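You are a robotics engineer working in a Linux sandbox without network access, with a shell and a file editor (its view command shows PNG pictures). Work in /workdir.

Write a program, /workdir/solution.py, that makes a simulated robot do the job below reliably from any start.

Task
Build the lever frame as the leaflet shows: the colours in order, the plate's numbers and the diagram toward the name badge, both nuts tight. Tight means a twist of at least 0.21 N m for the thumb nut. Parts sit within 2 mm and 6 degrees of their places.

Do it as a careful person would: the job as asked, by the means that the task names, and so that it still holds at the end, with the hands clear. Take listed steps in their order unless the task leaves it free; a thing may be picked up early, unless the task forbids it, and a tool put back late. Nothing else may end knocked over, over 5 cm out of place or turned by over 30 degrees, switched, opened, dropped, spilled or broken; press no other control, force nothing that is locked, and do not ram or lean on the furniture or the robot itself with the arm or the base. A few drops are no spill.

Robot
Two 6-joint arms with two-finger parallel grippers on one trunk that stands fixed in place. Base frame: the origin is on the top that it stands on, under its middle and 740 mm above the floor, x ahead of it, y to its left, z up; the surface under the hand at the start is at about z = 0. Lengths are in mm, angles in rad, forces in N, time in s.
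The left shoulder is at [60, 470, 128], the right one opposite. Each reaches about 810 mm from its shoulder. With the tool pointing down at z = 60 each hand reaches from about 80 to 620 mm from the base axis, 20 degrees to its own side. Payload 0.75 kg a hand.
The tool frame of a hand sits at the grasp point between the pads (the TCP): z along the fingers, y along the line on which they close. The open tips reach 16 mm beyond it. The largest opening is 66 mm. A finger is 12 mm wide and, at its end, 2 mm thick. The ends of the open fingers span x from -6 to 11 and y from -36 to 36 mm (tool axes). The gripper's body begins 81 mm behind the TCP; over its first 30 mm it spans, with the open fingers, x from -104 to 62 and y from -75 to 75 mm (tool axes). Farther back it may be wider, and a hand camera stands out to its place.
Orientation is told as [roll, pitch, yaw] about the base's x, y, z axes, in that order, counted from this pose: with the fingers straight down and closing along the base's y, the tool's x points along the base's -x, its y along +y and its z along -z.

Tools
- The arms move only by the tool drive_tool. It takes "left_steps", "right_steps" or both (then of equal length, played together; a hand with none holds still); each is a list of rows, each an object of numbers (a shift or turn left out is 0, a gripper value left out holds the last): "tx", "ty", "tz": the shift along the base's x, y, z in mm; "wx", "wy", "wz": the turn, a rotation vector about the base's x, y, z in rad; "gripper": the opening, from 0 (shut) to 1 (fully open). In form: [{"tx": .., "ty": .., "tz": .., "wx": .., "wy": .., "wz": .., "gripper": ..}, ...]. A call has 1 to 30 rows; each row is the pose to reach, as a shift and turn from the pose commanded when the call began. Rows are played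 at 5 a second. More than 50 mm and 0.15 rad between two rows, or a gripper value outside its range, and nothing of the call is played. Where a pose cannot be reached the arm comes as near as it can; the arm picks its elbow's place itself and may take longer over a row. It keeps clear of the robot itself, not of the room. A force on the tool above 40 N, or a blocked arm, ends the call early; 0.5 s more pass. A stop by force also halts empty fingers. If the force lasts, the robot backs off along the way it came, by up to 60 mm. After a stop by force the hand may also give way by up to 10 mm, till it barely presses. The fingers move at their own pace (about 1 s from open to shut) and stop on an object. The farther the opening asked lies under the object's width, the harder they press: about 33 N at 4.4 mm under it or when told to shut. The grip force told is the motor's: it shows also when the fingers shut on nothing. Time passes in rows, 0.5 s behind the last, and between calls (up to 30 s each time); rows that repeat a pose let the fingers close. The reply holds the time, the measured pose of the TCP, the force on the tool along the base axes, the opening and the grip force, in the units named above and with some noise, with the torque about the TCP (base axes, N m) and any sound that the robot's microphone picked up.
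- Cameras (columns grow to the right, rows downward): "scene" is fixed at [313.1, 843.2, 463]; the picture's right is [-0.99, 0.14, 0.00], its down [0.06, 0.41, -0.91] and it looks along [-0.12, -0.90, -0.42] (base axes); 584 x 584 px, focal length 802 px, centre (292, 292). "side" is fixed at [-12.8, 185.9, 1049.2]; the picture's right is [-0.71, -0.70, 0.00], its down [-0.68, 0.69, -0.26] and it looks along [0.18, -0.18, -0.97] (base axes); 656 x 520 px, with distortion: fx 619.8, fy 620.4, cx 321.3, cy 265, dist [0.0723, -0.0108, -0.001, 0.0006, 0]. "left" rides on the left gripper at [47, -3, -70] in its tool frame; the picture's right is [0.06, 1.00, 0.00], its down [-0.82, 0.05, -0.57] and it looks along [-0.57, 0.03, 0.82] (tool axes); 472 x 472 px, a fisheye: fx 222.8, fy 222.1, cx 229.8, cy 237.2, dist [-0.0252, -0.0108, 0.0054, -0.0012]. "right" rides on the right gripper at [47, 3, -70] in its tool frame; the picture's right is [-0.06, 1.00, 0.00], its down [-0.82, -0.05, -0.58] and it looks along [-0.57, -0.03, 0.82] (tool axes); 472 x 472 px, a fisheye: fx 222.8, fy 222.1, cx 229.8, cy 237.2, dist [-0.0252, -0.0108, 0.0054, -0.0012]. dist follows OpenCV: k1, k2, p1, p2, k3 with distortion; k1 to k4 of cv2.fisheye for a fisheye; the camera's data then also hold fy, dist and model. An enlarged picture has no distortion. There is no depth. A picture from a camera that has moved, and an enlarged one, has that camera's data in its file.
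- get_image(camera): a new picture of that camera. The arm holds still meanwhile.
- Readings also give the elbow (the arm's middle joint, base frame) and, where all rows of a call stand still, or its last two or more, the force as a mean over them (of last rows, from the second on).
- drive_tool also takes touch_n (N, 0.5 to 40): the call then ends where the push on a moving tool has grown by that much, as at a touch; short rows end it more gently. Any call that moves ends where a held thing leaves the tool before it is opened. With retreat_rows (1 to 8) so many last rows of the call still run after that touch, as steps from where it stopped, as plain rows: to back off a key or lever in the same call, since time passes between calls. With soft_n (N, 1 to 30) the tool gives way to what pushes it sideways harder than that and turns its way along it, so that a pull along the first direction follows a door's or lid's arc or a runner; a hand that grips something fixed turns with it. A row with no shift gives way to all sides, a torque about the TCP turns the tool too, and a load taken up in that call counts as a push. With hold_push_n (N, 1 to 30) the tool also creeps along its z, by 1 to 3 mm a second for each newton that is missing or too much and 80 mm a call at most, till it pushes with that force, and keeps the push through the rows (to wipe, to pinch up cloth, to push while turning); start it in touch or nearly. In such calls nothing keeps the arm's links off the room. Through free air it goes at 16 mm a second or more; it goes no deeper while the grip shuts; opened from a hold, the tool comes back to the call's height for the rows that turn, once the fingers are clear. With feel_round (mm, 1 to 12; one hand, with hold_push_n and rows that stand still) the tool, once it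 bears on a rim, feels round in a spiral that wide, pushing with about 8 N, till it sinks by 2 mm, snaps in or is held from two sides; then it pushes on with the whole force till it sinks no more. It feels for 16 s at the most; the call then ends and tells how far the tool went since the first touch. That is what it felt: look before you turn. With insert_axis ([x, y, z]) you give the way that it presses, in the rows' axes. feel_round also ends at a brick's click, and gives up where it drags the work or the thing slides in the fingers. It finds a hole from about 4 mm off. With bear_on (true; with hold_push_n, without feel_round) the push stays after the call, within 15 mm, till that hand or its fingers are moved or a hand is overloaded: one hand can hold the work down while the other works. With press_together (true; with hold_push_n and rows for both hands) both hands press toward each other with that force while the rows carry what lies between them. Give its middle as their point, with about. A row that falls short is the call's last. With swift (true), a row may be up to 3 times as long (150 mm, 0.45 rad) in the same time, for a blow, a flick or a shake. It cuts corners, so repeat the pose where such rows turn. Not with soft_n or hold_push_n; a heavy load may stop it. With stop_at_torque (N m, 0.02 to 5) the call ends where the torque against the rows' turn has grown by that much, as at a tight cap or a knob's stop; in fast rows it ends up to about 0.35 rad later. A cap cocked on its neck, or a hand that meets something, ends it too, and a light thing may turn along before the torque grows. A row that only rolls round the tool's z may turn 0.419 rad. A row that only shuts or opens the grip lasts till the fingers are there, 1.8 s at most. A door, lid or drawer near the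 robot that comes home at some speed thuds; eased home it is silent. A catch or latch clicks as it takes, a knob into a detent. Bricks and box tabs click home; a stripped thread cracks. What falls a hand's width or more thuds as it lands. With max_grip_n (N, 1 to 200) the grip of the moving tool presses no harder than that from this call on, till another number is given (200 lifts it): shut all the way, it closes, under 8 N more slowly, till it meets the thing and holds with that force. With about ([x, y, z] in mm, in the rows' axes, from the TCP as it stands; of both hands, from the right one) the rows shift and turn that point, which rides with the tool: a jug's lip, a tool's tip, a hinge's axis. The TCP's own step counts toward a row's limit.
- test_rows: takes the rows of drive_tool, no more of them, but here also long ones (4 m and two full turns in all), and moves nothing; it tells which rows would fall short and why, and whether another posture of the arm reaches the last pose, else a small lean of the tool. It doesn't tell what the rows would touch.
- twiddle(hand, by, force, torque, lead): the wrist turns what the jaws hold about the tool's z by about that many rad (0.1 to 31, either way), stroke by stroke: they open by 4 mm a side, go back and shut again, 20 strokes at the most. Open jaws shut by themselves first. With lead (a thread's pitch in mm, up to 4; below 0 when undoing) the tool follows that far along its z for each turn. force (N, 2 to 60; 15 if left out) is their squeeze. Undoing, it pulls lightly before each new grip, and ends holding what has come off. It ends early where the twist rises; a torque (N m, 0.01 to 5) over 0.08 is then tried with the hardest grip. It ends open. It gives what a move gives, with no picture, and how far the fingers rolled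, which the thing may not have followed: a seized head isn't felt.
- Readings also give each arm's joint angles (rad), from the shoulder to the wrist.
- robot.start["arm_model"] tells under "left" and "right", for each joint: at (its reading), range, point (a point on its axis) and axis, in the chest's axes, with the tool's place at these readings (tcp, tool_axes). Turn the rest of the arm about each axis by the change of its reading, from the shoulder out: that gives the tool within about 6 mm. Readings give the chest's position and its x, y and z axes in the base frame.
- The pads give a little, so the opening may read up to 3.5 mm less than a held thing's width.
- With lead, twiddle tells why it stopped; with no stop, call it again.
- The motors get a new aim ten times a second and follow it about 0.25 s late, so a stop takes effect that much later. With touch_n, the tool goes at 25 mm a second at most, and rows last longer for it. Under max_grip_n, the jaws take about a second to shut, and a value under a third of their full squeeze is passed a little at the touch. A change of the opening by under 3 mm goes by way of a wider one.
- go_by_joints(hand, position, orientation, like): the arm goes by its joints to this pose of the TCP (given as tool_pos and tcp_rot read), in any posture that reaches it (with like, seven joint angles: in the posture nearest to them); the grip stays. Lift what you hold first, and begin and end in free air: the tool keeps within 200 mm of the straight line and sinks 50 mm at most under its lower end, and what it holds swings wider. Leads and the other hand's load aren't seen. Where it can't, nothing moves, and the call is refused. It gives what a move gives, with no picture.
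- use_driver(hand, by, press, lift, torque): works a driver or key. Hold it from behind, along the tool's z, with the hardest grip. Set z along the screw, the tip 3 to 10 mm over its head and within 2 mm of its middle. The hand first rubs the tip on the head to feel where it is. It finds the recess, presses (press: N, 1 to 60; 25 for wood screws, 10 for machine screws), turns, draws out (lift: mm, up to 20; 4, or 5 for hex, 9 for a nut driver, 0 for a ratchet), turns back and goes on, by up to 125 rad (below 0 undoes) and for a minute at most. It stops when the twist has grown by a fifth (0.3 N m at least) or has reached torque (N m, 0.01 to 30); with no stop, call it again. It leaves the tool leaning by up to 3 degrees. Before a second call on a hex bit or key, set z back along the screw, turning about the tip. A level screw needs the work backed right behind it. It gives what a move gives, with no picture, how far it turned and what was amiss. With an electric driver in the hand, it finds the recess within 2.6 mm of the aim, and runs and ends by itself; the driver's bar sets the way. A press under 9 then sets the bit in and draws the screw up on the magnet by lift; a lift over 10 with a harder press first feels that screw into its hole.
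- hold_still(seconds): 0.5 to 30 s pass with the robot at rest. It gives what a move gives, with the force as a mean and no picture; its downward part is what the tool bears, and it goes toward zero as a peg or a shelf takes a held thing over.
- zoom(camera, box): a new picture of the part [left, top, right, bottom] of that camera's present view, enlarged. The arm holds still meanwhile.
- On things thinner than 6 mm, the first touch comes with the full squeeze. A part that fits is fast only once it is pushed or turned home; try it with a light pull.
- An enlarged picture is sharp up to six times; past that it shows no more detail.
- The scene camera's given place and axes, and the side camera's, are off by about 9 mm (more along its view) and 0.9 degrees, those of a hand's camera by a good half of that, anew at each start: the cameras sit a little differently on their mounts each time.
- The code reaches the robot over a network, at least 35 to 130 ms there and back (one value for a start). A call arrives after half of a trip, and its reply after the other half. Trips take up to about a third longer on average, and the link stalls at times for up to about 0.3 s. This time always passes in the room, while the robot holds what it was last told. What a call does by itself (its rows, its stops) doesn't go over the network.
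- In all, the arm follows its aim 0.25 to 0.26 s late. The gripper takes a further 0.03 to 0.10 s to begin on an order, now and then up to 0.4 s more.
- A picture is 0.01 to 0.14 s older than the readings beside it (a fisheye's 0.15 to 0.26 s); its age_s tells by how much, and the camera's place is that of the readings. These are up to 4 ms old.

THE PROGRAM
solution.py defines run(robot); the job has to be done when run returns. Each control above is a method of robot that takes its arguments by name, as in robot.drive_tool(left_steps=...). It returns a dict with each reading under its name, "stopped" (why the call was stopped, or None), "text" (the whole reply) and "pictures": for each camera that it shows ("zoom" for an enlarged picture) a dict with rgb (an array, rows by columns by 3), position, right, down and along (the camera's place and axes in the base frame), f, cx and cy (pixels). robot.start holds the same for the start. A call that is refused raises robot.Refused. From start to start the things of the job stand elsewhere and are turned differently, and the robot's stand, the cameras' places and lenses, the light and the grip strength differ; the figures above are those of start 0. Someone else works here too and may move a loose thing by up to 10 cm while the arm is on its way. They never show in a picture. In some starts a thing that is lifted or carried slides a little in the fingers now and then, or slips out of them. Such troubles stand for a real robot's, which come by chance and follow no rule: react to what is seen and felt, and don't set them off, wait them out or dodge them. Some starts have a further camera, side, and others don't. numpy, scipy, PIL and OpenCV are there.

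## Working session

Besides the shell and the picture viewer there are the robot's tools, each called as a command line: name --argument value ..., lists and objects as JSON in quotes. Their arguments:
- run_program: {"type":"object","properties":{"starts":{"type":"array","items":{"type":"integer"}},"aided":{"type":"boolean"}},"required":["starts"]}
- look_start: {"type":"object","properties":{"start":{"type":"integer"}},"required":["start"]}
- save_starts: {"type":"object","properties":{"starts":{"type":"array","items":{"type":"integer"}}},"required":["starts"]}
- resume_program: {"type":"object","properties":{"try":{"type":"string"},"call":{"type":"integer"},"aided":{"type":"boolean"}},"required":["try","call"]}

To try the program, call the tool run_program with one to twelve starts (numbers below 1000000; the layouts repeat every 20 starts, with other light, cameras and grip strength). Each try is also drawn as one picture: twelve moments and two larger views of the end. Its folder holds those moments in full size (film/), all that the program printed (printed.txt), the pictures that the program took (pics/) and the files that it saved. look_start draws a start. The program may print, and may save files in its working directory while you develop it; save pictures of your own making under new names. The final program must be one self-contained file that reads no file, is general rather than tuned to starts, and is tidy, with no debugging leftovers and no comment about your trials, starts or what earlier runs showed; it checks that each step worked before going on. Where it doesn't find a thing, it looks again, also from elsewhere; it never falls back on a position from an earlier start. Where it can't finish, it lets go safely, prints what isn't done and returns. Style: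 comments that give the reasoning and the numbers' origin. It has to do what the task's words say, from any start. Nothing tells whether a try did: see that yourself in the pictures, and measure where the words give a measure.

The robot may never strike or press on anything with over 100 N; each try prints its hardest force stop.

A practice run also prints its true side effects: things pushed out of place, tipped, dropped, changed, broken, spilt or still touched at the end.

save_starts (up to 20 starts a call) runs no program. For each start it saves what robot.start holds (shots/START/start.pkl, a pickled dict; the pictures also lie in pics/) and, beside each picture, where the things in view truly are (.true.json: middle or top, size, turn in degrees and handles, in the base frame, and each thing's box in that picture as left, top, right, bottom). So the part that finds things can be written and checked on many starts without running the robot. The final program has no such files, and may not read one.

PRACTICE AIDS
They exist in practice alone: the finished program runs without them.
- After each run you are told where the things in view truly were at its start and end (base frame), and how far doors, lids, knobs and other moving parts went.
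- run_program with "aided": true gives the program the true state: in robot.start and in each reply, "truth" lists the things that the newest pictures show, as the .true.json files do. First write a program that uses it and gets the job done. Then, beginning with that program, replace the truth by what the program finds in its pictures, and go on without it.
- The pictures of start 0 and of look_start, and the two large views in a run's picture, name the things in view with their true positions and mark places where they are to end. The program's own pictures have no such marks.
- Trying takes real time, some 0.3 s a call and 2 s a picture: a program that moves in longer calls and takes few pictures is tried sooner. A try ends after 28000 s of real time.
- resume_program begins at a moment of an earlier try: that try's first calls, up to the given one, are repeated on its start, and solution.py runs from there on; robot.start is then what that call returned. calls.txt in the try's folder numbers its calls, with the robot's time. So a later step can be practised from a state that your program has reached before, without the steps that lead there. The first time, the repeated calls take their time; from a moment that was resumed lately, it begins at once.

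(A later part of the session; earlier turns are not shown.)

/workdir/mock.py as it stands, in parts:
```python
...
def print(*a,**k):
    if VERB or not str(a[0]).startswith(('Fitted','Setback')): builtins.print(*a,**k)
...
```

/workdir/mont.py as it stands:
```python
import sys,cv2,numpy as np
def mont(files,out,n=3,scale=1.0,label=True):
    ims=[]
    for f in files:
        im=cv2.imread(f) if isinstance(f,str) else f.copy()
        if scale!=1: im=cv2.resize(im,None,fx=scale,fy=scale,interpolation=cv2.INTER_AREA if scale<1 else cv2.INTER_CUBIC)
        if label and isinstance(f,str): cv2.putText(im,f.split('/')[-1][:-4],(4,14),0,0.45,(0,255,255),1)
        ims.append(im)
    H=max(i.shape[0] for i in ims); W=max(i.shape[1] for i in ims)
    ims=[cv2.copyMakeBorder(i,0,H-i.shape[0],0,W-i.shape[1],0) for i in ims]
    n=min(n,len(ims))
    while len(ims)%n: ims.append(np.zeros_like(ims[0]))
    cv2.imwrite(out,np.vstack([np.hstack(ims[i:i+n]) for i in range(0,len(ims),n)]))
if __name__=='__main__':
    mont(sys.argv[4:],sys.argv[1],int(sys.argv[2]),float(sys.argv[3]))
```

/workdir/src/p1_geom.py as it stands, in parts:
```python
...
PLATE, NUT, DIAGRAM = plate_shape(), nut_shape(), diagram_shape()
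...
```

```bash
cd /workdir && cat mock.py && cat mocks.sh && cat dev.py && ls && ls runs 2>/dev/null | tail -30
```

```text
"""Logic test without the simulator: ideal vision, a crude world. python3 mock.py START SEED [slip] [move] [-v]"""
import sys,pickle,json,glob,time,collections
import numpy as np, cv2
for f in sorted(glob.glob('/workdir/src/p[0-9]*.py')): exec(compile(open(f).read(),f,'exec'))
np.set_printoptions(precision=1,suppress=True,linewidth=170)
VERB='-v' in sys.argv; args=[a for a in sys.argv[1:] if a[0]!='-']
START,SEED=int(args[0]),int(args[1]); SLIP=float(args[2]) if len(args)>2 else 0; MOVE=float(args[3]) if len(args)>3 else 0
ONLY=args[4] if len(args)>4 else ''
rng=np.random.default_rng(SEED)
def xyzw(m): return np.r_[m[:3,3],np.degrees(turn_of(m))]
def say(*a):
    if VERB or a[0] in('TROUBLE',): print(f'[{R.n} {R.t:.0f}]',*a)
def report(job,part=None): return ''
class Thing:
    def __init__(s,name,shape,p): s.name,s.shape,s.pose,s.holder,s.local=name,shape,p,None,None
SH={'base':BASE,'signal':LEVER,'pillar':PILLAR,'plate':PLATE,'nut':NUT,'diagram':DIAGRAM}
W=[]
for c in ['scene','side','left','right']:
    try: th=json.load(open(f'shots/{START}/pics/000_{c}.true.json'))['things']
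    except FileNotFoundError: continue
    for t in th:
        sh=next((v for k,v in SH.items() if k in t['name']),None)
        if sh and not any(np.linalg.norm(w.pose[:2,3]-t['centre'][:2])<3 for w in W):
            W.append(Thing(t['name'],sh,standing(*t['centre'][:2],{BASE:0,PLATE:18}.get(sh,6),np.radians(t['yaw']))))
assert len(W)==13,len(W)
B=next(w for w in W if w.shape is BASE)
class Refused(Exception): pass
class Robot:
    Refused=Refused
    def __init__(s):
        s.start=pickle.load(open(f'shots/{START}/start.pkl','rb')); s.t=0; s.n=0; s.k={}; s.calls=collections.Counter(); s.bumps={}
        for side in('left','right'):
            k=object.__new__(Arm); k.side=side; m,ch=s.start['arm_model'][side],np.array(s.start['chest position'])
            k.home=np.array(m['at'])[JOINTS]; k.points=np.array(m['point'])[JOINTS]+ch; k.axes=unit(np.array(m['axis'])[JOINTS]); k.limits=np.array(m['range'])[JOINTS]
            k.home_tool=from_axes(*m['tool_axes'],m['tcp']+ch); k.q=k.home.copy(); k.gap=66.; k.cmd=hand_at(*k.home_tool[:3,3]); k.qc=k.solve(k.cmd,k.q); k.bias=k.qc-k.q-DROOP*s.reach(k); k.tq=0.02
            k.pic=s.start['pictures'][side]; k.mount=inverse(k.home_tool)@camera_of(k.pic); k.nut=None; k.squeeze=200; s.k[side]=k
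    def reach(s,k): return np.linalg.norm((apply(k.forward(k.q)[0],(0,0,-110))-k.points[1])[:2])/400
    def reply(s,name,dt):
        s.n+=1; s.t+=dt+0.15; s.calls[name]+=1; out=dict(stopped=None,text='',time=s.t)
        for side,k in s.k.items():
            m=k.forward(k.q)[0]; r=(m@POINTING_DOWN)[:3,:3]
            out[side+'_tool_pos']=m[:3,3]; out[side+'_tcp_rot']=[np.arctan2(r[2,1],r[2,2]),-np.arcsin(r[2,0]),np.arctan2(r[1,0],r[0,0])]
            out[side+'_joint angles']=np.insert(k.q,2,0); out[side+'_finger_gap']=k.gap; out[side+'_ft_torque']=[0,0,k.tq]
        return out
    def hold_still(s,seconds): return s.reply('hold',seconds)
    def test_rows(s,**k): return s.reply('test',0)
    def get_image(s,camera,name=None):
        k=s.k[camera]; c=k.forward(k.q)[0]@k.mount; out=s.reply('pic',0)
        out['pictures']={name or camera:dict(k.pic,position=c[:3,3],right=c[:3,0],down=c[:3,1],along=c[:3,2])}; return out
    def zoom(s,camera,box):
        assert 0<=box[0]<box[2]<=472 and 0<=box[1]<box[3]<=472,box
        return s.get_image(camera,'zoom')
    def land(s,w,fall):
        w.holder=None; loc=inverse(B.pose)@w.pose
        if not fall:
            seats={LEVER:[standing(x,ROW_Y,18) for x in SOCKET_X],PILLAR:[standing(x,ROW_Y,18) for x in(-122,122)],NUT:[standing(x,ROW_Y,65) for x in(-122,122)],PLATE:[standing(0,ROW_Y,PLATE_Z)],DIAGRAM:[standing(0,44,18)]}[w.shape]
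            for seat in seats:
                if np.linalg.norm(loc[:3,3]-seat[:3,3])<6:
                    w.pose=B.pose@seat
                    if w.shape in ROUND_SHAPES: w.pose=level(w.pose@standing(0,0,0,yaw_of(loc)),seat[2,3])
                    elif abs(wrap(yaw_of(loc)))>0.2: print('!! WRONG WAY ROUND',w.name)
                    return
            h=heights(w.shape,w.pose).min()
            if h>4: print('!! let go in the air',w.name,h)
            if tilt_of(w.pose)<0.15: w.pose=level(w.pose,0)
            else: w.pose=raised(w.pose,-h)
            if VERB: print('   put down',w.name,xyzw(w.pose))
            return
        rests=[np.eye(4)]+TOPPLED.get(w.shape,[])*3
        for _ in range(200):
            p=standing(*(w.pose[:2,3]+rng.normal(size=2)*(30+_)),0,rng.uniform(-np.pi,np.pi) if w.shape not in(PLATE,DIAGRAM) else yaw_of(w.pose)+rng.normal()*.2)@rests[rng.integers(len(rests))]
            if all(clearance(w.shape,p,o.shape,o.pose)>1 for o in W if o is not w) and clearance(w.shape,p,LEAFLET,np.eye(4))>1: break
        w.pose=p; print(f'[{s.n}] ** dropped',w.name,xyzw(p))
    def fingers(s,k,g):
        tool=k.forward(k.q)[0]; held=next((w for w in W if w.holder is k),None)
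        if g>k.gap+1 or g>60:
            k.gap=g; k.nut=None
            if held: s.land(held,False)
        elif g<k.gap-1 and not held and not k.nut:
            pts=np.array([(x,y,z) for x in(-1,3.7,8.5) for z in(4,8,11,13,15.5) for y in np.arange(-k.gap/2,k.gap/2,.25)])
            for w in W:
                if w is B: continue
                so=w.shape.solids_at(w.pose); ins=(so[...,:3]@apply(tool,pts).T+so[...,3:]<0).all(1).any(0)
                if ins.any():
                    lo,hi=pts[ins,1].min(),pts[ins,1].max()
                    if hi-lo<g: continue
                    k.gap=hi-lo-.5
                    if w.shape is NUT and k.gap>23: k.gap=28.
                    if w.shape is PILLAR and 13<k.gap<18: k.gap=17.
                    VERB and print('   grasp',w.name,xyzw(inverse(w.pose)@tool@POINTING_DOWN),lo,hi); loc=inverse(B.pose)@w.pose
                    if w.shape is NUT and abs(abs(loc[0,3])-122)<1 and abs(loc[1,3]-ROW_Y)<1: k.nut=w; return
                    w.holder=k; w.local=inverse(tool)@w.pose; w.local[1,3]-=(lo+hi)/2; w.pose=tool@w.local; return
            k.gap=g
    def drive_tool(s,left_steps=None,right_steps=None,max_grip_n=None):
        k=s.k['left' if left_steps else 'right']; rows=left_steps or right_steps; assert 1<=len(rows)<=30; c0=k.cmd; dt=0.5
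        if max_grip_n: k.squeeze=max_grip_n
        for r in rows:
            c=moved(c0,np.array([r[a] for a in('tx','ty','tz','wx','wy','wz')])); d=difference(c,k.cmd)
            assert np.linalg.norm(d[:3])<=50 and np.linalg.norm(d[3:])<=0.15,d
            k.cmd=c; dt+=0.2; before=k.forward(k.q)[0]
            try: k.qc=k.solve(c,k.qc)
            except Trouble: print('!! unreachable row',c[:3,3])
            if (k.qc<k.limits[:,0]).any() or (k.qc>k.limits[:,1]).any(): s.bumps.setdefault((k.side,'joint limit'),(s.n,k.qc.round(2))); 
            rc=s.reach(k); aim=k.qc-k.bias-DROOP*rc; lag=FRICTION_LAG*[1,rc,1,1,1,1]
            k.q=np.clip(k.q,aim-lag,aim+lag); tool=k.forward(k.q)[0]
            if 'gripper' in r: assert 0<=r['gripper']<=1; s.fingers(k,r['gripper']*66); dt+=0.6
            k.tq=0.02 if not k.nut else k.tq
            if k.nut:
                turn=-difference(tool,before)[5]; z=k.nut.pose[2,3]-turn*4/6.283; k.nut.pose[2,3]=max(z,NUT_Z)
                if z<NUT_Z: k.tq=min(k.tq+turn*1.43,0.2 if k.squeeze<20 else .42)
            for w in W:
                if w.holder is k:
                    w.pose=tool@w.local
                    if ONLY in w.name and heights(w.shape,w.pose).min()>30 and np.linalg.norm(d[:3])>15 and rng.random()<SLIP: s.land(w,True); k.gap=0.3
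            held=next((w for w in W if w.holder is k),None); o=s.k['right' if k.side=='left' else 'left']
            for nm,sh,p in [('hand',hand_shape(round(k.gap)),tool)]+([(held.name,held.shape,held.pose)] if held else []):
                for n2,s2,p2 in [(w.name,w.shape,w.pose) for w in W if w is not held and w is not k.nut]+[('leaflet',LEAFLET,np.eye(4)),('other hand',hand_shape(66),o.forward(o.q)[0])]:
                    if np.linalg.norm(p2[:3,3]-p[:3,3])>330 and n2!='leaflet': continue
                    fitting=nm!='hand' and(n2==B.name or 'plate' in nm and('signal' in n2 or 'pillar' in n2))
                    g=clearance(sh,p,s2,p2)
                    if g<-2.5 and not fitting: s.bumps.setdefault((k.side,nm,n2),(s.n,round(g,1)))
                if heights(sh,p).min()<-3: s.bumps.setdefault((k.side,nm,'table'),(s.n,round(heights(sh,p).min(),1)))
            if MOVE and not held and np.linalg.norm(d[:3])>20 and rng.random()<MOVE:
                free=[w for w in W if not w.holder and ONLY in w.name and w is not B and np.linalg.norm((w.pose-B.pose)[:2,3])>140]
                if free:
                    w=min(free,key=lambda w:np.linalg.norm((w.pose-tool)[:2,3]))
                    for _ in range(50):
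                        p=moved(w.pose,np.r_[rng.uniform(-70,70,2),0,0,0,rng.normal()*.2])
                        if all(clearance(w.shape,p,o.shape,o.pose)>5 for o in W if o is not w) and clearance(w.shape,p,LEAFLET,np.eye(4))>5 and clearance(w.shape,p,hand_shape(66),tool)>5: w.pose=p; print(f'[{s.n}] ** moved',w.name,xyzw(p)); break
        return s.reply('drive',dt)
R=Robot()
def fit(views,shape,guess,spread,blockers=NOTHING,pivot=(0,0,0),starts=4):
    if shape not in SH.values(): return Fit(np.eye(4),.9,100,np.eye(6)*1e3)
    for w in W:
        if w.shape is shape:
            p=w.pose; d=difference(inverse(guess)@p,np.eye(4))
            if shape in ROUND_SHAPES:
                per=np.pi/6 if shape is NUT else 1e-3; p=p@standing(0,0,0,-(d[5]-wrap(d[5],per))); d=difference(inverse(guess)@p,np.eye(4)); d[5]=0
            d[:3]=apply(inverse(guess)@p,pivot)-pivot
            if (np.abs(d)<3.5*np.array(spread)+[.5,.5,.5,.01,.01,.01]).all():
                n=sum(Outline(v,shape,p,blockers).weights.sum() for v in views)
                if n>=8: return Fit(p,.9,.9*n,np.diag([100]*3+[1e7]*3))
    return Fit(guess,.3,10,np.eye(6))
def search(view,shape,rests,middle,half,yaws,blockers=NOTHING,most=8,possible=None):
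    out=[]
    for w in W:
        if w.shape is shape and np.abs(w.pose[:2,3]-middle).max()<half and not w.holder and(possible is None or possible(w.pose)):
            ok=any(np.linalg.norm(difference(standing(*w.pose[:2,3],0,y)@standing(0,0,r[2,3])@from_axes(*r[:3,:3].T,(0,0,0)),w.pose)*[0,0,.025,1,1,1])<.35 for y in yaws for r in rests) or shape in ROUND_SHAPES and any(abs(tilt_of(r)-tilt_of(w.pose))<.2 and abs(r[2,3]-w.pose[2,3])<12 for r in rests)
            if ok and Outline(view,shape,w.pose,blockers).weights.sum()>.15*len(shape.points): out.append(w.pose)
    return out[:most]
def paint_of(view,place,blockers): return min(W,key=lambda w:np.linalg.norm((w.pose-place)[:3,3])).name.split()[0]
import builtins
def print(*a,**k):
    if VERB or not str(a[0]).startswith(('Fitted','Setback')): builtins.print(*a,**k)
t=time.time(); run(R)
print('start',START,'seed',SEED,'sim',round(R.t),'cpu',round(time.time()-t),dict(R.calls),'\n bumps',R.bumps)
bad=[w.name for w in W if w is not B and (np.abs((inverse(B.pose)@w.pose)[:2,3])>[130,50]).any() or w.holder]
print(' ends',[k.forward(k.q)[0][:3,3] for k in R.k.values()],'OFF:',bad)
#!/bin/bash
# mocks.sh "args" "args" ... two at a time
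printf '%s\n' "$@" | xargs -P2 -I{} sh -c 'OMP_NUM_THREADS=1 OPENBLAS_NUM_THREADS=1 timeout 280 python3 /workdir/mock.py {} > "/tmp/mk_{}.txt" 2>&1'
for a in "$@"; do echo "== $a"; cut -c1-200 "/tmp/mk_$a.txt" | tail -${N:-14}; done
import sys,pickle,json,time,glob,os
import numpy as np, cv2
for f in sorted(glob.glob('/workdir/src/p[0-9]*.py')): exec(open(f).read())
from mont import mont
np.set_printoptions(precision=2,suppress=True,linewidth=170)
def xyzw(m): return np.r_[m[:3,3],np.degrees(turn_of(m))]
def overlay(view,items,scale=1,im=None):
    if im is None: im=cv2.resize(view.lens['rgb'][:,:,::-1],None,fx=scale,fy=scale,interpolation=cv2.INTER_CUBIC)
    for shape,place,bl in items:
        o=Outline(view,shape,place,bl)
        if not len(o.pixels): continue
        d=view.edge_offsets(o.pixels,o.normals,2)
        for u,n,e,w in zip(o.pixels,o.normals,d,o.weights):
            if w<0.05: continue
            p=(u+0.5)*scale-0.5; t=np.array([-n[1],n[0]])*1.2*scale**.5
            cv2.line(im,tuple(np.round((p-t)*16).astype(int)),tuple(np.round((p+t)*16).astype(int)),(0,255,0) if abs(e)<0.7 else (0,0,255),1,cv2.LINE_AA,4)
    return im
def truth(s):
    th={}
    for c in ['scene','side','left','right']:
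        p=f'/workdir/shots/{s%20}/pics/000_{c}.true.json'
        if os.path.exists(p):
            for t in json.load(open(p))['things']: th[t['name']]=t
    return th
class Run:
    def __init__(s,name):
        s.dir=glob.glob(f'/workdir/runs/{name}')[0]; s.log=pickle.load(open(s.dir+'/log.pkl','rb')); s.__dict__.update(s.log); s.start=int(s.dir.split('start')[-1])
        files=sorted(glob.glob(s.dir+'/pics/*.png'),key=lambda f:int(os.path.basename(f).split('_')[0]))
        calls=s.log.get('pics') or [int(l.split()[0]) for l in open(s.dir+'/calls.txt') if l.split()[-1] in('zoom','get_image')]
        s.file=dict(zip(calls[::-1],files[::-1]))
    def rgb(s,lens): return cv2.imread(s.file[lens['call']])[:,:,::-1].copy()
    def view(s,v): return View(dict(v[0],rgb=s.rgb(v[0])),v[1],v[2])
    def shape(s,f):
        if isinstance(f['shape'],str): return globals()[f['shape']]
        x=Shape(1); x.__dict__.update(f['shape']); return x
    def show(s,n,scale=1):
        "all fits made on the picture of call n"
        im=None
        for f in s.fits:
            for v in f['views']:
                if v[0]['call']==n: im=overlay(s.view(v),[(s.shape(f),f['pose'],f['blockers'])],scale,im)
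        if im is None: im=cv2.resize(cv2.imread(s.file[n]),None,fx=scale,fy=scale)
        cv2.putText(im,str(n),(4,16),0,0.55,(0,255,255),2); return im
    def true(s,n=None):
        "newest truth of each thing up to call n"
        out={}
        for k,tr in s.truth:
            if n is not None and k>n: break
            for t in tr: out[t['name']]=t
        return out
def mkarm(fr):
    a=object.__new__(Arm); a.__dict__.update(fr[3]); return a

def say(*a): print(*a)
def thaw(o, seen):
    if isinstance(o, tuple) and o and isinstance(o[0], str) and o[0][:1] == '@':
        if o[0] == '@spy': return None
        if o[0] == '@tuple': return tuple(thaw(o[1], seen))
        if o[0] == '@shape': return globals()[o[1]]
        if o[2] not in seen:
            seen[o[2]] = x = object.__new__(globals()[o[1]]); x.__dict__.update(thaw(o[3], seen))
        return seen[o[2]]
    if isinstance(o, dict): return {k: thaw(v, seen) for k, v in o.items()}
    if isinstance(o, list): return [thaw(v, seen) for v in o]
    return o
def loadjob(run,name='fail'): return thaw(pickle.load(open(glob.glob(f'/workdir/runs/{run}')[0]+f'/ck_{name}.pkl','rb'))[1],{})
b1.py
b2.py
b3.py
b4.py
b5.py
base_fit.pkl
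build.py
bundle.py
dev.py
ed.py
fitbase.py
fitbase2.py
fitfing.py
fitkin.py
fitlever.py
lib0.py
mock.py
mocks.sh
mont.py
obs0.5.pkl
obs0.pkl
pics
poses_v.pkl
runs
shots
solution.py
src
src_old1
src_old2
start0
starts.txt
t1.py
t10.py
t11.py
t12.py
t13.py
t14.py
t15.py
t2.py
t20.py
t21.py
t22.py
t23.py
t24.py
t3.py
t30.py
t31.py
t32.py
t33.py
t34.py
t35.py
t4.py
t5.py
t6.py
t7.py
t8.py
t9.py
t_paint.py
v
vis0.py
015_start12
015_start16
016_start12
017_start12
018_start17
019_start17
020_start17
021_start17
022_start17
023_start17
024_start14
024_start18
024_start19
024_start2
025_start18
026_start19
026_start3
027_start19
028_start20
028_start21
028_start22
028_start23
028_start24
028_start25
028_start26
028_start27
028_start28
028_start29
028_start30
028_start31
```

```bash
cd /workdir && cp -r src src_old3 && for f in t30 t31 t32 t33 t34 t35 t_paint; do echo "#### $f"; cat $f.py; done; cat starts.txt | head -5
```

```text
#### t30
from dev import *
import collections
NM={'LEVER':'signal','PILLAR':'pillar','NUT':'nut','PLATE':'plate','DIAGRAM':'diagram'}
rows=collections.defaultdict(list)
for s in range(20,32):
    r=Run(f'028_start{s}'); P=open(r.dir+'/printed.txt').read()
    import re
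    calls={int(m) for m in re.findall(r'\[(\d+) \d+s\]\s+spot ',P)}
    things=[t for c in ['scene','side','left','right'] if os.path.exists(p:=f'shots/{s%20}/pics/000_{c}.true.json') for t in json.load(open(p))['things']]
    done=set()
    for i,f in enumerate(r.fits):
        n=f['views'][0][0]['call']
        if n in calls and n not in done and f['shape'] in NM:
            done.add(n); sh=globals()[f['shape']]; c=apply(f['pose'],(0,0,sh.hull[:,2].max()/2))
            cand=things+[t for k,tr in r.truth if n-3<=k<=n+1 for t in tr]
            cand=[t for t in cand if NM[f['shape']] in t['name']]
            d=[np.linalg.norm((c-t['centre'])*[1,1,.5])+ 100*(abs(np.degrees(tilt_of(f['pose']))-t['tilt'])>20) for t in cand]
            rows[f['shape']].append((min(d),f['support'],f['count'],s,n,i,np.degrees(tilt_of(f['pose'])),f['pose'][2,3]))
pickle.dump(rows,open('/tmp/rows.pkl','wb'))
for k,v in rows.items():
    v=np.array(v); t=v[v[:,0]<14]; f=v[v[:,0]>25]
    print(k,'true',len(t),'support',np.percentile(t[:,1],[0,2,10,25,50]),'count',np.percentile(t[:,2],[0,10,50]).round(),'| false',len(f), np.percentile(f[:,1],[50,90,97,100]) if len(f) else '')
    if k in('LEVER','PILLAR','NUT'):
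        f=f[np.argsort(-f[:,1])][:14]; print('  worst false',[(round(a[1],2),int(a[2]),int(a[3]),int(a[4]),int(a[6]),int(a[7])) for a in f.tolist()])
        t=t[np.argsort(t[:,1])][:8]; print('  worst true',[(round(a[1],2),int(a[2]),int(a[3]),int(a[4]),int(a[6]),int(a[7])) for a in t.tolist()])
#### t31
from dev import *
rows=pickle.load(open('/tmp/rows.pkl','rb'))['LEVER']
runs={s:Run(f'028_start{s}') for s in range(20,32)}
out=[]; cache={}
for d,sup,cnt,s,n,i,tilt,z in rows:
    if sup<0.62 or 14<=d<=25: continue
    r=runs[s]; f=r.fits[i]
    wide=[l for l in r.looks if l['n']<n and l['view'][0].get('model')=='fisheye'][-1]
    key=(s,wide['n'])
    if key not in cache:
        cache.clear(); v=r.view(wide['view']); light=v.image.sum(2); lo,hi=np.percentile(light,(70,92)); cache[key]=v,np.median(v.image[(light>lo)&(light<hi)],0)
    v,white=cache[key]; place=f['pose']
    block=[(x,y,z) for x in(-5,0,5) for y in np.linspace(-17,17,6) for z in(17,29)]; stem=[(0,-2,z) for z in np.arange(40,86,5)]
    sp=apply(place,block+stem); px=v.pixels(sp)
    sol=np.concatenate([LEVER.solids_at(place)[2:],f['blockers'],v.blockers]); ok=v.shows(sp,px)&~hidden(v.camera[:3,3],sp,sol)
    col=v.colours(px).clip(0)/white
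    tr=truth(s); name=min((k for k in tr if 'signal' in k),key=lambda k:np.linalg.norm(place[:2,3]-tr[k]['centre'][:2])).split()[0] if d<14 else None
    if s==31 and n>110 and d<14: name='blue'
    out.append(dict(name=name,col=col,ok=ok,s=s,n=n,sup=sup,cnt=cnt,wide=wide['n'],place=place,white=white,tilt=tilt,blockers=f['blockers']))
pickle.dump(out,open('/tmp/paint.pkl','wb'))
for nm in PAINTS:
    m=np.array([np.median(o['col'][o['ok']],0) for o in out if o['name']==nm and o['ok'].sum()>5]); L=np.log(m+.06)
    print(nm,len(m),np.median(m,0),'bright sd %.2f'%L.mean(1).std(),'range',np.percentile(L.mean(1)-np.median(L.mean(1)),[0,100]),'hue sd',(L-L.mean(1,keepdims=True)).std(0))
#### t32
from dev import *
out=pickle.load(open('/tmp/paint.pkl','rb'))
P={"yellow":(0.98,0.79,0.2),"red":(0.8,0.25,0.22),"blue":(0.33,0.42,0.7),"black":(0.29,0.29,0.3),"brown":(0.52,0.36,0.25),"white":(1.0,1.0,1.0)}
def purity(col):
    res={}
    for k,p in P.items():
        d=np.log((col+.06)/np.add(p,.06)); b=d.mean(1); h=np.linalg.norm(d-b[:,None],axis=1)
        res[k]=np.mean((h/HT[k])**2+(b/0.45)**2<1)
    k=max(res,key=res.get); return k,res[k]
HT=dict(yellow=.3,red=.25,blue=.25,black=.12,brown=.14,white=.1)
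T=[];F=[]
for o in out:
    if o['ok'].sum()<12: k,p=None,0
    else: k,p=purity(o['col'][o['ok']])
    sol=o['blockers']; core=apply(o['place'],0.8*LEVER.hull+0.2*LEVER.hull.mean(0)); ins=(sol[...,:3]@core.T+sol[...,3:]<0).all(1).any(0).mean()
    (T if o['name'] else F).append((o['name'],k,round(p,2),round(float(o['sup']),2),int(o['cnt']),int(o['ok'].sum()),o['s'],o['n'],round(float(ins),2),int(o['tilt']),int(o['place'][2,3])))
print('true',len(T),'wrong name',[t for t in T if t[0]!=t[1]][:12])
print('purity pct',np.percentile([t[2] for t in T],[0,5,10,25,50]))
print('first view',sorted([(t[2],t[3],t[0],t[6]) for t in T if t[7]<=36])[:12])
print('false',len(F)); 
for t in sorted([f for f in F if f[8]<0.1 and f[3]>.68],key=lambda t:-t[2])[:24]: print(t)
#### t33
from dev import *
import scipy.linalg as sl
rows=pickle.load(open('/tmp/rows.pkl','rb')); runs={s:Run(f'028_start{s}') for s in range(20,32)}
paint={(o['s'],o['n']):o for o in pickle.load(open('/tmp/paint.pkl','rb'))}
P={"yellow":(0.98,0.79,0.2),"red":(0.8,0.25,0.22),"blue":(0.33,0.42,0.7),"black":(0.29,0.29,0.3),"brown":(0.52,0.36,0.25),"white":(1.0,1.0,1.0)}
def name(col):
    m=np.median(col,0); res={}
    for k,p in P.items():
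        d=np.log((m+.06)/np.add(p,.06)); res[k]=np.linalg.norm(d-0.7*d.mean())
    o=sorted(res,key=res.get); return o[0],res[o[0]],res[o[1]]
for k,v in rows.items():
    T=[];F=[]
    for d,sup,cnt,s,n,i,tilt,z in v:
        if sup<0.55 or 14<=d<=25: continue
        r=runs[s]; f=r.fits[i]; sh=globals()[k]
        sol=f['blockers']; core=apply(f['pose'],0.8*sh.hull+0.2*sh.hull.mean(0)); ins=(sol[...,:3]@core.T+sol[...,3:]<0).all(1).any(0).mean()
        if ins>0.1: continue
        nm=None
        if k=='LEVER':
            o=paint.get((s,n))
            if not o or o['ok'].sum()<12: continue
            nm=name(o['col'][o['ok']])
        vw=r.view(f['views'][0]); ol=Outline(vw,sh,f['pose'],f['blockers']); off=vw.edge_offsets(ol.pixels,ol.normals,2); m=np.nan_to_num(np.exp(-(off/1.2)**2))
        w=sl.eigh(ol.normals.T*(m*ol.weights)@ol.normals,ol.normals.T*ol.weights@ol.normals+1e-6*np.eye(2),eigvals_only=True)[0]
        (T if d<14 else F).append((round(float(w),2),round(float(sup),2),int(cnt),s,n,int(tilt),int(z))+((o['name'],nm[0],round(float(nm[1]),2),round(float(nm[2]),2)) if nm else ()))
    print(k,'true',len(T),np.percentile([t[0] for t in T],[0,5,10,25,50])); print('  ',sorted(T)[:5])
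    if k=='LEVER': print('  misnamed',[t for t in T if t[7]!=t[8]],'dist',np.percentile([t[9] for t in T],[50,90,97,100]),'second',np.percentile([t[10] for t in T],[0,3,10])); F=[f for f in F if f[9]<0.25]
    print('  false',len(F),sorted(F)[::-1][:9])
#### t34
from dev import *
job=loadjob('028_start31','trouble135')
class Rb:
    def test_rows(s,**k): return dict(text='')
for a in job.arms: a.robot=Rb()
arm=job.left; part=job.load(arm); grasp=inverse(part.local)
print('grasp',xyzw(grasp@POINTING_DOWN),'axes',grasp[:3,:3].round(2),'tool now',xyzw(arm.pose@POINTING_DOWN))
for spot in SPARE_SPOTS:
    o=[]
    for yaw in TWELVE:
        place=standing(*spot,0,yaw); t=raised(place@grasp,8)
        o.append((round(job.worth(arm,t,arm.gap+16,None,7),1),round(job.room(arm,t,arm.gap+16,(job.right,))),int(arm.reaches(place@grasp))))
    print(spot,[tuple(map(float,x)) for x in o])
#### t35
from dev import *
import re,collections
res=collections.defaultdict(list)
for s in (20,22,23,25,26,28,29,30):
    r=Run(f'028_start{s}'); P=open(r.dir+'/printed.txt').read()
    calls={int(m) for m in re.findall(r'\[(\d+) \d+s\] check ',P)}; done=set()
    for f in r.fits:
        n=f['views'][0][0]['call']
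        if n in calls and n not in done:
            done.add(n); sh=globals()[f['shape']]; v=r.view(f['views'][0]); sp=doubt(sh,2,3,.003)
            g=fit([v],sh,f['guess'],sp,f['blockers']); z0=18 if sh is PLATE else 0 if f['guess'][0,3]<175 else 6
            res[f['shape']].append((g.pose[2,3]-z0,f['guess'][2,3]-z0,g.support,f['support']))
for k,v in res.items():
    v=np.array(v); print(k,len(v),'z err free: mean %.1f sd %.1f'%(v[:,0].mean(),v[:,0].std()),np.percentile(v[:,0],[0,100]),'guess range',np.percentile(v[:,1],[0,100]),'support',np.percentile(v[:,2],[0,10,50]),'old',np.percentile(v[:,3],[0,10,50]))
#### t_paint
from dev import *
import collections
rows=collections.defaultdict(list)
for d in sorted(glob.glob('runs/0[012]*/log.pkl')):
    name=d.split('/')[1]
    if int(name[:3])<10: continue
    try: r=Run(name)
    except Exception as e: continue
    tr=truth(r.start); white=None; done=set()
    for f in r.fits:
        if f['shape']!='LEVER' or f['support']<0.68 or len(f['views'])!=1 or f['pose'][2,3]>12: continue
        lens=f['views'][0][0]
        if lens['call'] not in r.file: continue
        t=min((t for t in tr.values() if 'signal' in t['name']),key=lambda t:np.linalg.norm(t['centre'][:2]-f['pose'][:2,3]))
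        if np.linalg.norm(t['centre'][:2]-f['pose'][:2,3])>12 or (t['name'],lens['cam']) in done: continue
        done.add((t['name'],lens['cam']))
        v=r.view(f['views'][0])
        if lens['cam']!='zoom':
            px=v.image.reshape(-1,3); g=px.sum(1); lo,hi=np.percentile(g,[70,92]); white=np.median(px[(g>lo)&(g<hi)],0)
        if white is None: continue
        c=np.exp(paint_of(v,f['pose'],f['blockers']))-10
        rows[t['name'].split()[0],lens['cam']=='zoom'].append(c/white)
for k in sorted(rows):
    a=np.array(rows[k]); l=np.log(a+0.06); print(k,len(a),np.round(np.median(a,0),2),'sd bright %.2f'%l.mean(1).std(),'sd chroma',np.round((l-l.mean(1,keepdims=True)).std(0),2))
pickle.dump(dict(rows),open('/tmp/paints.pkl','wb'))
== start 0 [] [366.6, 198.5, 216.1] [326.8, -133.3, 215.7] [0.2, 0.1, 128.0]
       black signal lever [225.0, 308.0, 67.0] [18.0, 44.0, 121.0] -68.0 [6.0, 127.0]
       blue signal lever [326.0, 289.0, 67.0] [18.0, 44.0, 121.0] -68.0 [6.0, 127.0]
       brown signal lever [284.0, 392.0, 67.0] [18.0, 44.0, 121.0] -68.0 [6.0, 127.0]
       fittings board [290.0, -285.0, 10.0] [300.0, 230.0, 20.0] -90.0 [0.0, 20.0]
```

```bash
cd /workdir && head -150 runs/028_start26/printed.txt | cut -c1-170
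```

```text
[26 66s] survey 2.4 [0.98, 0.95, 0.95, 0.94, 0.97, 0.95, 0.94, 0.93, 0.94, 0.9] [268.7 25.4 0. 0. 0. -91.9]
[29 69s]   turned 0.84
[29 69s]  spot lever 0 0.86 81 -> 0.89 83 [324. 263. 6. 1. 0. -89.]
[30 69s]   turned 0.91
[30 69s]  spot lever 0 0.91 70 -> 0.97 75 [235. 373. 8. 1. 0. -89.]
[31 69s]   turned 0.8
[31 69s]  spot lever 0 0.82 78 -> 0.85 80 [321. 376. 6. 0. -0. -89.]
[32 69s]   turned 0.83
[32 69s]  spot lever 0 0.92 65 -> 0.87 62 [323. 319. 6. 0. -0. -89.]
[33 69s]   turned 0.84
[33 69s]  spot lever 0 0.84 65 -> 0.9 69 [237. 261. 5. -0. -0. -89.]
[34 69s]   turned 0.94
[34 69s]  spot lever 0 0.93 53 -> 0.94 55 [235. 317. 15. 0. -0. -89.]
[35 69s]   turned 0.69
[35 69s]  spot lever 0 0.77 51 -> 0.64 46 [236. 299. 15. -0. -0. -89.]
[36 69s]   turned 0.48
[36 69s]  spot lever 0 0.64 44 -> 0.49 31 [ 363. 234. 8. 0. 0. -121.]
[36 69s] FOUND red lever [234.9 372.8 6. 0. 0. -88.5]
[36 69s] FOUND black lever [235.3 317.2 15.3 0. 0. -88.6]
[36 69s] FOUND white lever [237.4 260.6 6. 0. 0. -89.1]
[36 69s] FOUND blue lever [323.9 263.3 6. 0. 0. -88.8]
[36 69s] FOUND yellow lever [322.6 319.3 6. 0. 0. -88.7]
[36 69s] FOUND brown lever [321.4 375.5 6. 0. 0. -88.8]
[39 75s]   turned 0.86
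[39 75s]  spot diagram 0 0.71 131 -> 0.9 166 [ 377. -290. 8. 0. -0. -91.]
[40 75s]   turned 0.69
[40 75s]  spot diagram 0 0.56 97 -> 0.69 124 [ 378. -268. 7. 0. 0. -91.]
[41 75s]   turned 0.28
[41 75s]  spot diagram 0 0.6 61 -> 0.34 26 [ 190. -303. 7. 0. -0. -91.]
[41 75s] FOUND diagram [ 377. -289.7 6.  0.  0. -90.9]
[42 75s]   turned 0.76
[42 75s]  spot plate 0 0.84 223 -> 0.87 225 [ 288. -288. 19. 0. 0. -91.]
[43 75s]   turned 0.6
[43 75s]  spot plate 0 0.67 180 -> 0.69 179 [ 288. -259. 20. -0. -0. -91.]
[44 75s]   turned 0.56
[44 75s]  spot plate 0 0.65 173 -> 0.65 169 [ 287. -319. 20. 0. 0. -91.]
[44 75s] FOUND plate [ 287.8 -288.5 18.  0.  0. -90.9]
[45 75s]  spot pillar 0 0.86 65 -> 0.75 53 [ 210. -170. 3. 0. -1. 0.]
[46 75s]  spot pillar 0 0.84 63 -> 0.71 50 [ 209. -221. 2. -0. -1. 0.]
[47 75s]  spot pillar 0 0.52 36 -> 0.14 9 [ 262. -368. 6. -0. -0. -0.]
[48 75s]  spot pillar 0 0.47 35 -> 0.28 20 [ 214. -387. 5. 0. -0. 0.]
[48 75s] FOUND pillar [ 210. -170.  2.8 0.  0. -0. ]
[48 75s] FOUND pillar [ 209.3 -220.8 2.4 0.  0.  0. ]
[49 75s]  spot nut 0 0.82 68 -> 0.81 63 [ 210. -392. 7. 0. -0. 14.]
[50 75s]  spot nut 0 0.77 74 -> 0.62 56 [ 211. -328. 5. 0. -0. 13.]
[51 75s]  spot nut 0 0.54 18 -> 0.13 9 [ 278. -300. 10. 0. 0. -11.]
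[51 75s] FOUND nut [ 209.7 -392.3 6.  0.  0. 14. ]
[54 89s]  spot nut 0 0.77 68 -> 0.75 65 [ 211. -327. 6. 0. -0. 14.]
[55 89s]  spot nut 0 0.67 6 -> 0.14 7 [ 280. -223. 11. 0. -0. 1.]
[55 89s] FOUND nut [ 210.5 -327.4 6.  0.  0. 14.3]
[55 89s] STEP set_lever yellow lever
[58 94s] check yellow lever 0.9 [-0.3 -0.2 0. 0.1 -0. -0.1]
[60 98s] gap 4.9 [ 0.1 0.1 -0. -0.1 -0.1 0.1]
[65 108s] sight yellow lever 0.85 [-0.7 0.2 1.7 1.5 0.2 0.1] 4.9
[66 108s]  base 0.83 [-0.5 0.2 0.5 -0. 0.1 -0.1]
[70 116s] sight yellow lever 0.98 [ 0.4 -0.2 0.7 -0.4 -0.2 0.2] 4.9
[71 116s]  base 0.83 [-0.4 0. -0.3 0.1 0. 0.1]
[71 116s] SEAT yellow lever [-0.1 -0.1 0.3 -0.2 -0.6 -0.1]
[75 120s]  base 0.85 [ 0.8 -0.3 0.4 0. -0.1 -0.1]
[75 120s] CONFIRM yellow lever 0.93 [-0.2 -0.2 -1.1 -0.3 -0. 0.1] -1.0
Fitted: the yellow lever
[75 120s] STEP set_lever red lever
[77 124s] check red lever 0.95 [-0.5 -0.7 1. -0.1 -0. -0.1]
[80 129s] gap 5.0 [ 0.5 -0.2 1.1 -0.4 0.5 0.1]
[87 141s] sight red lever 0.97 [-0.9 3.8 1.6 3.4 0.4 0.1] 5.0
[88 141s]  base 0.84 [-0.8 0.2 -0.3 -0.1 -0.1 0.1]
[95 152s] sight red lever 0.99 [ 0.2 -0.3 0.1 -0.6 -0.2 0.2] 5.0
[96 152s]  base 0.8 [ 0.2 0.2 -0.1 0. 0.1 0.1]
[96 152s] SEAT red lever [-0.2 -0.2 0.6 -0.6 -0.3 -0.1]
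[100 156s]  base 0.84 [ 0.4 -0.3 0.2 0. 0. -0.1]
[100 156s] CONFIRM red lever 0.94 [-0.2 -0.2 -0.5 0.3 0.1 0. ] -0.3
Fitted: the red lever
[100 156s] STEP set_lever blue lever
[102 160s] check blue lever 0.95 [-0.5 -1.5 1.5 -0.1 0. 0.3]
[105 165s] gap 4.9 [ 0. -0.1 0.1 -0.2 0.4 0.5]
[110 176s] sight blue lever 0.96 [-0.9 1. 1.7 1.4 0.4 -0.1] 4.9
[111 176s]  base 0.8 [-0.5 0.1 -0. -0.1 -0.1 0. ]
[116 185s] sight blue lever 0.96 [ 1.4 0.1 0.2 -0.3 -0.9 -0. ] 5.0
[117 185s]  base 0.8 [-0.1 0.2 -0.3 0. 0. 0.1]
[117 185s] SEAT blue lever [-0. -0.5 0.4 0.1 -1.2 0. ]
[121 189s]  base 0.82 [ 0.7 -0. 0. 0.1 -0. -0.1]
[121 189s] CONFIRM blue lever 0.89 [ 0.1 -0. -0.8 1. -0. 0.1] -0.4
Fitted: the blue lever
[121 189s] STEP set_lever black lever
[123 193s] check black lever 0.84 [ 0.4 -0.9 -1.9 0. -0.2 -0. ]
[127 199s] gap 5.3 [-0.5 0.1 0.1 -0.6 0.5 -0. ]
[132 211s] sight black lever 0.79 [-1.1 1.4 -5.8 1.4 0.6 0.2] 5.3
[133 211s]  base 0.79 [-0.5 -0.3 -0.1 -0.1 -0. 0.1]
[137 218s] sight black lever 0.93 [-0.5 1.1 -2.2 0.1 0.3 0.1] 5.3
[138 218s]  base 0.77 [-0.1 0.3 -0.1 0. -0. -0. ]
[138 218s] SEAT black lever [ 0.2 -0.3 0. 0.2 -0.3 0.1]
[142 222s]  base 0.79 [ 0.6 0.2 0.5 0.1 0.1 -0.2]
[142 222s] CONFIRM black lever 0.96 [ 0.1 -0.6 -0.3 0.1 0.2 0.1] -0.2
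Fitted: the black lever
[142 222s] STEP set_lever brown lever
[144 227s]  wide 0.79 0.88
[144 227s] check brown lever 0.88 [ 0.1 -1.6 6.1 0.1 -0.1 0.3]
[148 233s] gap 5.4 [-0.6 -0.1 0.1 0.1 -0.1 -0.6]
[153 248s] sight brown lever 0.92 [-0.5 1.3 -3.8 1.5 0.2 0.5] 5.4
[154 248s]  base 0.78 [-0.4 -0.4 -0.3 -0.1 -0. 0.1]
[158 256s] sight brown lever 0.97 [ 0.8 0.4 0.1 -0.1 -0.5 0.2] 5.4
[159 256s]  base 0.75 [ 0.2 0.2 -0.1 0.1 0. -0.1]
[159 256s] SEAT brown lever [-0.3 -0. 0.2 -0.2 -0.5 0. ]
[163 260s]  base 0.8 [ 0.3 0. 0.2 0.1 0.1 -0. ]
[163 260s] CONFIRM brown lever 0.95 [-0.3 -0.4 0.6 -0. 0.2 -0.1] 0.6
Fitted: the brown lever
[163 260s] STEP set_lever white lever
[165 264s] check white lever 0.9 [-0.9 0. -0.6 0.1 -0. 0.3]
[169 270s] gap 4.9 [-0.2 -0.7 0.1 -0.1 0.2 0.1]
[174 280s] sight white lever 0.94 [-0.9 -0. 1. -0.3 0.4 0.2] 4.9
[175 280s]  base 0.78 [-0.5 -0. -0.4 -0.1 -0. 0.1]
[178 287s] sight white lever 0.94 [ 0.6 1.2 0.1 1.4 -0.4 -0.1] 4.9
[179 287s]  base 0.71 [ 0.2 0.1 0.2 -0. 0. 0.1]
[179 287s] SEAT white lever [-0.2 0.9 -0.1 1.6 -1. -0.1]
[183 291s]  base 0.78 [ 0.7 0.5 0.1 0.2 -0. -0.3]
[183 291s] CONFIRM white lever 0.91 [ 0. -0. -1.4 -0.2 0.1 -0.2] -1.3
checkpoint lever call 184 t 292.5
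Fitted: the white lever
[184 292s] STEP set_pillar pillar
[187 300s] check pillar 0.59 [ 1.4 -2.4 -0.6 -0. -0.2 -0. ]
[191 305s] gap 17.1 [ 0.2 -0.2 -0.3 -0.1 -0.1 0.7]
[195 311s] sight pillar 0.63 [-1.2 0. 2.4 0.9 1.5 -0. ] 17.1
[202 326s] check pillar 0.74 [-0.8 0.8 -1.2 0.4 -0.1 -0. ]
[211 337s] gap 17.3 [ 0. 0. -0.8 0.3 -0.7 0.2]
[216 345s] sight pillar 0.81 [ 0.2 0.6 -0.7 0.4 -0.1 -0. ] 17.3
[217 345s]  base 0.75 [-0.3 -0.9 0.7 0.1 -0.1 0.2]
[223 353s] over [-0.3 -0.1 74.6 0. -0.1 0.2]
[225 355s] sight pillar 0.8 [ 0.1 -0. -0. -0. -0. -0. ] 17.3
[225 355s] ON [ 0. -0.8 64.5 -0.2 0.2 0.3] -7.4
[227 358s] sight pillar 0.81 [ 0. -0. -0.1 -0.1 0.1 -0. ] 17.3
[227 358s] LEDGE 0 [-0.9 -1. 50.7 -0.2 0.2 0.4] 50.7
[232 364s]  base 0.81 [-0.1 -0.7 -0.3 -0.2 -0.1 0.1]
[232 364s] CONFIRM pillar 0.68 [ 0.8 0.4 -0.1 0.5 -0.4 -0. ] -0.0
Fitted: the left pillar
[232 364s] STEP set_pillar pillar
[235 372s] check pillar 0.59 [ 1.3 -1.7 -0.2 -0. -0.1 -0. ]
[238 376s] gap 17.0 [-0.5 -0.2 0.9 0.2 0.2 -0. ]
[243 384s] sight pillar 0.66 [-1.5 -0.1 3.1 0.2 0.4 0. ] 17.0
[244 384s]  base 0.79 [ 0.3 0.1 0.2 0.1 0.1 -0.2]
[245 386s] over [ 0. -0.4 75.2 0.1 0.2 -0. ]
[247 389s] sight pillar 0.7 [-1.1 0.1 3.4 0. 0.3 -0. ] 17.0
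[247 389s] ON [-2.6 0. 71.7 -0.2 -0.4 0.2] -0.3
[250 392s] sight pillar 0.69 [-0. -0. 0.2 -0.1 -0.2 0. ] 17.0
[251 392s]  base 0.79 [ 0. -0. 0. -0. -0. 0.]
[255 398s] over [ 0.1 -0.4 76.3 -0.3 -0.4 0.1]
[257 400s] sight pillar 0.71 [ 0.5 -0. -0.1 -0.1 -1.2 0. ] 17.0
[257 400s] ON [-0.8 -0.1 64.4 0.1 -1.5 -0.2] -7.3
[259 403s] sight pillar 0.72 [ 0.1 -0. 0.1 -0. -0.2 -0. ] 17.0
[259 403s] LEDGE 0 [-0.6 0.4 52.4 0. -0.7 0. ] 52.5
[264 410s]  base 0.75 [-0. 0.3 -0.4 0.1 0. -0.2]
```

```bash
cd /workdir && python3 - <<'E'
import re
for s in (20,23,25,26,28,29):
    P=open(f'runs/028_start{s}/printed.txt').read().splitlines()
    out=[];cur=''
    for l in P:
        m=re.match(r'\[\d+ (\d+)s\]\s+(s|t|nut z|STEP set_nut|TROUBLE)\s*(.*)',l)
        if not m: continue
        k,rest=m.group(2),m.group(3).split()
        if k=='s' and rest and re.match(r'-?\d',rest[0]): cur+=' %d'%round(float(rest[0])*100)
        elif k=='t' and rest and re.match(r'-?\d',rest[0]): cur+=' H%d'%round(float(rest[1])*100)
        elif k=='nut z': out.append(cur+' |z'+rest[0]); cur=''
        elif k=='STEP set_nut': out.append(cur+'\n  NUT@'+m.group(1)); cur=''
        elif k=='TROUBLE': out.append(cur+' TROUBLE'); cur=''
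    print(s,''.join(out)+cur)
E
```

```text
20 
  NUT@462 6 1 3 6 5 1 2 1 4 1 |z64.0 1 3 1 2 -2 4 2 1 4 4 |z62.4 3 2 2 3 3 6 4 3 3 0 |z60.8 1 6 1 6 1 4 4 4 2 2 |z59.3 -1 0 -3 3 8 7 6 10 -3 2 |z58.1 -1 -2 4 10 2 0 -2 4 4 4 |z57.3 1 7 8 11 2 -3 3 1 8 6 |z58.3 8 4 5 8 8 7 8 6 1 10 |z58.2 8 10 6 6 4 3 2 9 6 3 |z58.1 10 4 12 9 8 3 10 8 5 10 |z58.0 9 10 9 2 8 8 5 4 7 7 |z58.4 5 12 13 |z58.1 TROUBLE 4 9 10 9 9 10 10 8 7 8 |z58.3 8 6 8 11 8 11 6 8 13 8 |z58.2 7 9 8 10 10 9 10 11 11 10 |z58.1 7 9 10 10 8 5 8 13 10 8 |z58.4 8 11 2 7 5 3 12 3 8 8 |z58.3 7 13 14 6 12 5 15 |z58.3 H-3 H34 H47
  NUT@1703 10 11 3 5 9 4 3 6 2 6 |z64.1 5 3 3 -2 6 0 5 8 5 4 |z62.5 5 6 7 4 4 5 2 0 4 3 |z60.4 3 1 7 5 7 5 4 1 9 6 |z58.4 14 |z58.4 H-2 H24 H38 H39
23 
  NUT@442 TROUBLE 0 1 7 2 3 8 -2 1 1 4 |z63.6 8 5 6 11 6 3 5 8 4 5 |z61.9 4 4 5 6 1 10 5 4 3 4 |z60.3 3 4 2 5 6 5 4 0 3 4 |z58.5 8 2 4 5 5 9 16 |z57.6 H-1 H16 H30 H40 H46
  NUT@858 3 1 2 5 4 2 0 2 3 4 |z63.6 3 6 4 -2 5 11 4 5 7 5 |z62.0 4 5 6 3 4 5 3 3 5 6 |z60.9 2 5 3 5 4 0 3 3 0 0 |z58.4 6 2 17 |z58.1 H-8 H6 H21 H39 H46
25 
  NUT@563 4 5 5 7 8 5 12 2 3 7 |z64.3 10 6 6 5 11 11 7 7 9 10 |z61.9 5 7 5 5 11 2 5 3 9 4 |z60.9 6 4 10 7 6 6 6 7 5 4 |z58.8 8 6 4 6 5 9 5 19 |z57.4 H5 H24 H32 H35 H36 H49
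  NUT@964 7 0 3 5 0 5 7 4 1 4 |z63.4 3 4 4 6 4 7 3 6 5 5 |z62.1 4 4 4 4 4 4 4 6 2 8 |z60.5 4 1 3 3 3 5 6 7 2 6 |z59.2 3 5 6 -2 5 1 6 25 |z57.9 H-2 H24 H38 H40
26 
  NUT@464 1 4 5 2 2 8 -1 2 7 0 |z63.3 3 5 5 5 4 2 7 6 7 1 |z61.5 -2 1 0 4 0 6 2 -5 5 5 |z59.9 3 2 3 5 3 4 1 2 7 2 |z58.4 5 1 3 1 4 4 5 21 |z57.6 H-8 H18 H32 H40
  NUT@847 4 4 4 5 3 5 0 4 4 -2 |z63.3 4 0 0 2 7 0 -1 2 2 1 |z61.9 0 2 -1 5 3 1 3 2 5 4 |z60.4 -1 3 -1 2 3 5 8 5 2 5 |z58.8 3 2 4 3 2 5 3 0 -5 -8 |z57.9 -7 1 0 -10 -7 -1 -3 -8 -5 0 |z57.8 3 -2 -7 4 1 3 4 -8 -5 -3 |z58.2 -2 4 -8 0 8 5 1 5 3 1 |z58.2 -10 4 -9 8 6 8 5 7 6 2 |z58.2 1 5 2 3 9 7 10 7 -1 6 |z57.4 3 5 23 |z58.0 H-3 H28 H18 H19 H14 H12 H6 H3 H2 H-4 H-16 H11 H25 H42 H43
28 
  NUT@446 9 3 7 8 8 8 5 4 2 3 |z64.0 0 2 8 4 4 7 5 3 3 4 |z62.2 2 2 6 2 5 5 5 3 4 3 |z60.8 4 5 7 7 5 9 9 7 2 8 |z59.0 4 7 7 0 6 5 17 |z57.9 H1 H32 H34 H40
  NUT@810 3 0 2 0 7 1 5 2 5 5 |z63.2 6 3 -4 1 5 1 2 3 1 7 |z61.0 7 0 3 2 -3 2 4 4 4 3 |z59.3 3 3 2 3 0 2 24 |z57.8 H-3 H-5 H15 H36 H41
29  TROUBLE
  NUT@726 1 6 6 7 4 5 0 6 3 5 |z64.1 8 5 6 5 6 10 8 2 4 9 |z62.5 6 10 9 1 9 4 10 7 4 11 |z60.9 8 5 6 10 11 10 11 10 6 7 |z59.4 7 5 4 6 6 8 3 13 10 6 |z58.0 12 13 11 12 6 15 |z58.0 H5 H30 H20 H25 H16 H11 H3 H4 H-7 H1 H21 H40 H43
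  NUT@1185 1 4 3 1 3 2 -1 7 1 5 |z63.6 5 3 0 -4 -7 1 3 3 -2 6 |z62.2 4 2 -2 1 7 5 1 2 1 1 |z59.9 0 2 -2 0 0 4 4 2 3 8 |z58.0 7 -5 -4 2 3 3 6 3 2 3 |z58.0 1 4 1 -7 3 8 6 3 7 8 |z58.4 2 4 -1 2 3 5 2 4 6 9 |z58.3 6 9 2 4 4 10 3 4 10 6 |z58.4 6 3 7 6 7 5 4 9 10 2 |z58.4 7 5 5 4 7 5 11 7 10 8 |z58.4 8 7 3 4 7 7 10 8 12 8 |z58.4 6 4 6 8 9 10 12 10 8 13 |z57.9 TROUBLE 3 1 9 7 7 12 6 5 8 7 |z58.4 13 9 11 8 2 10 6 12 8 10 |z58.3 14 7 16 |z58.7 H3 H39 H28 H31 H36 H32 H22 H19 H13 H9 H3 H-9 H9 H27 H42 H51
```

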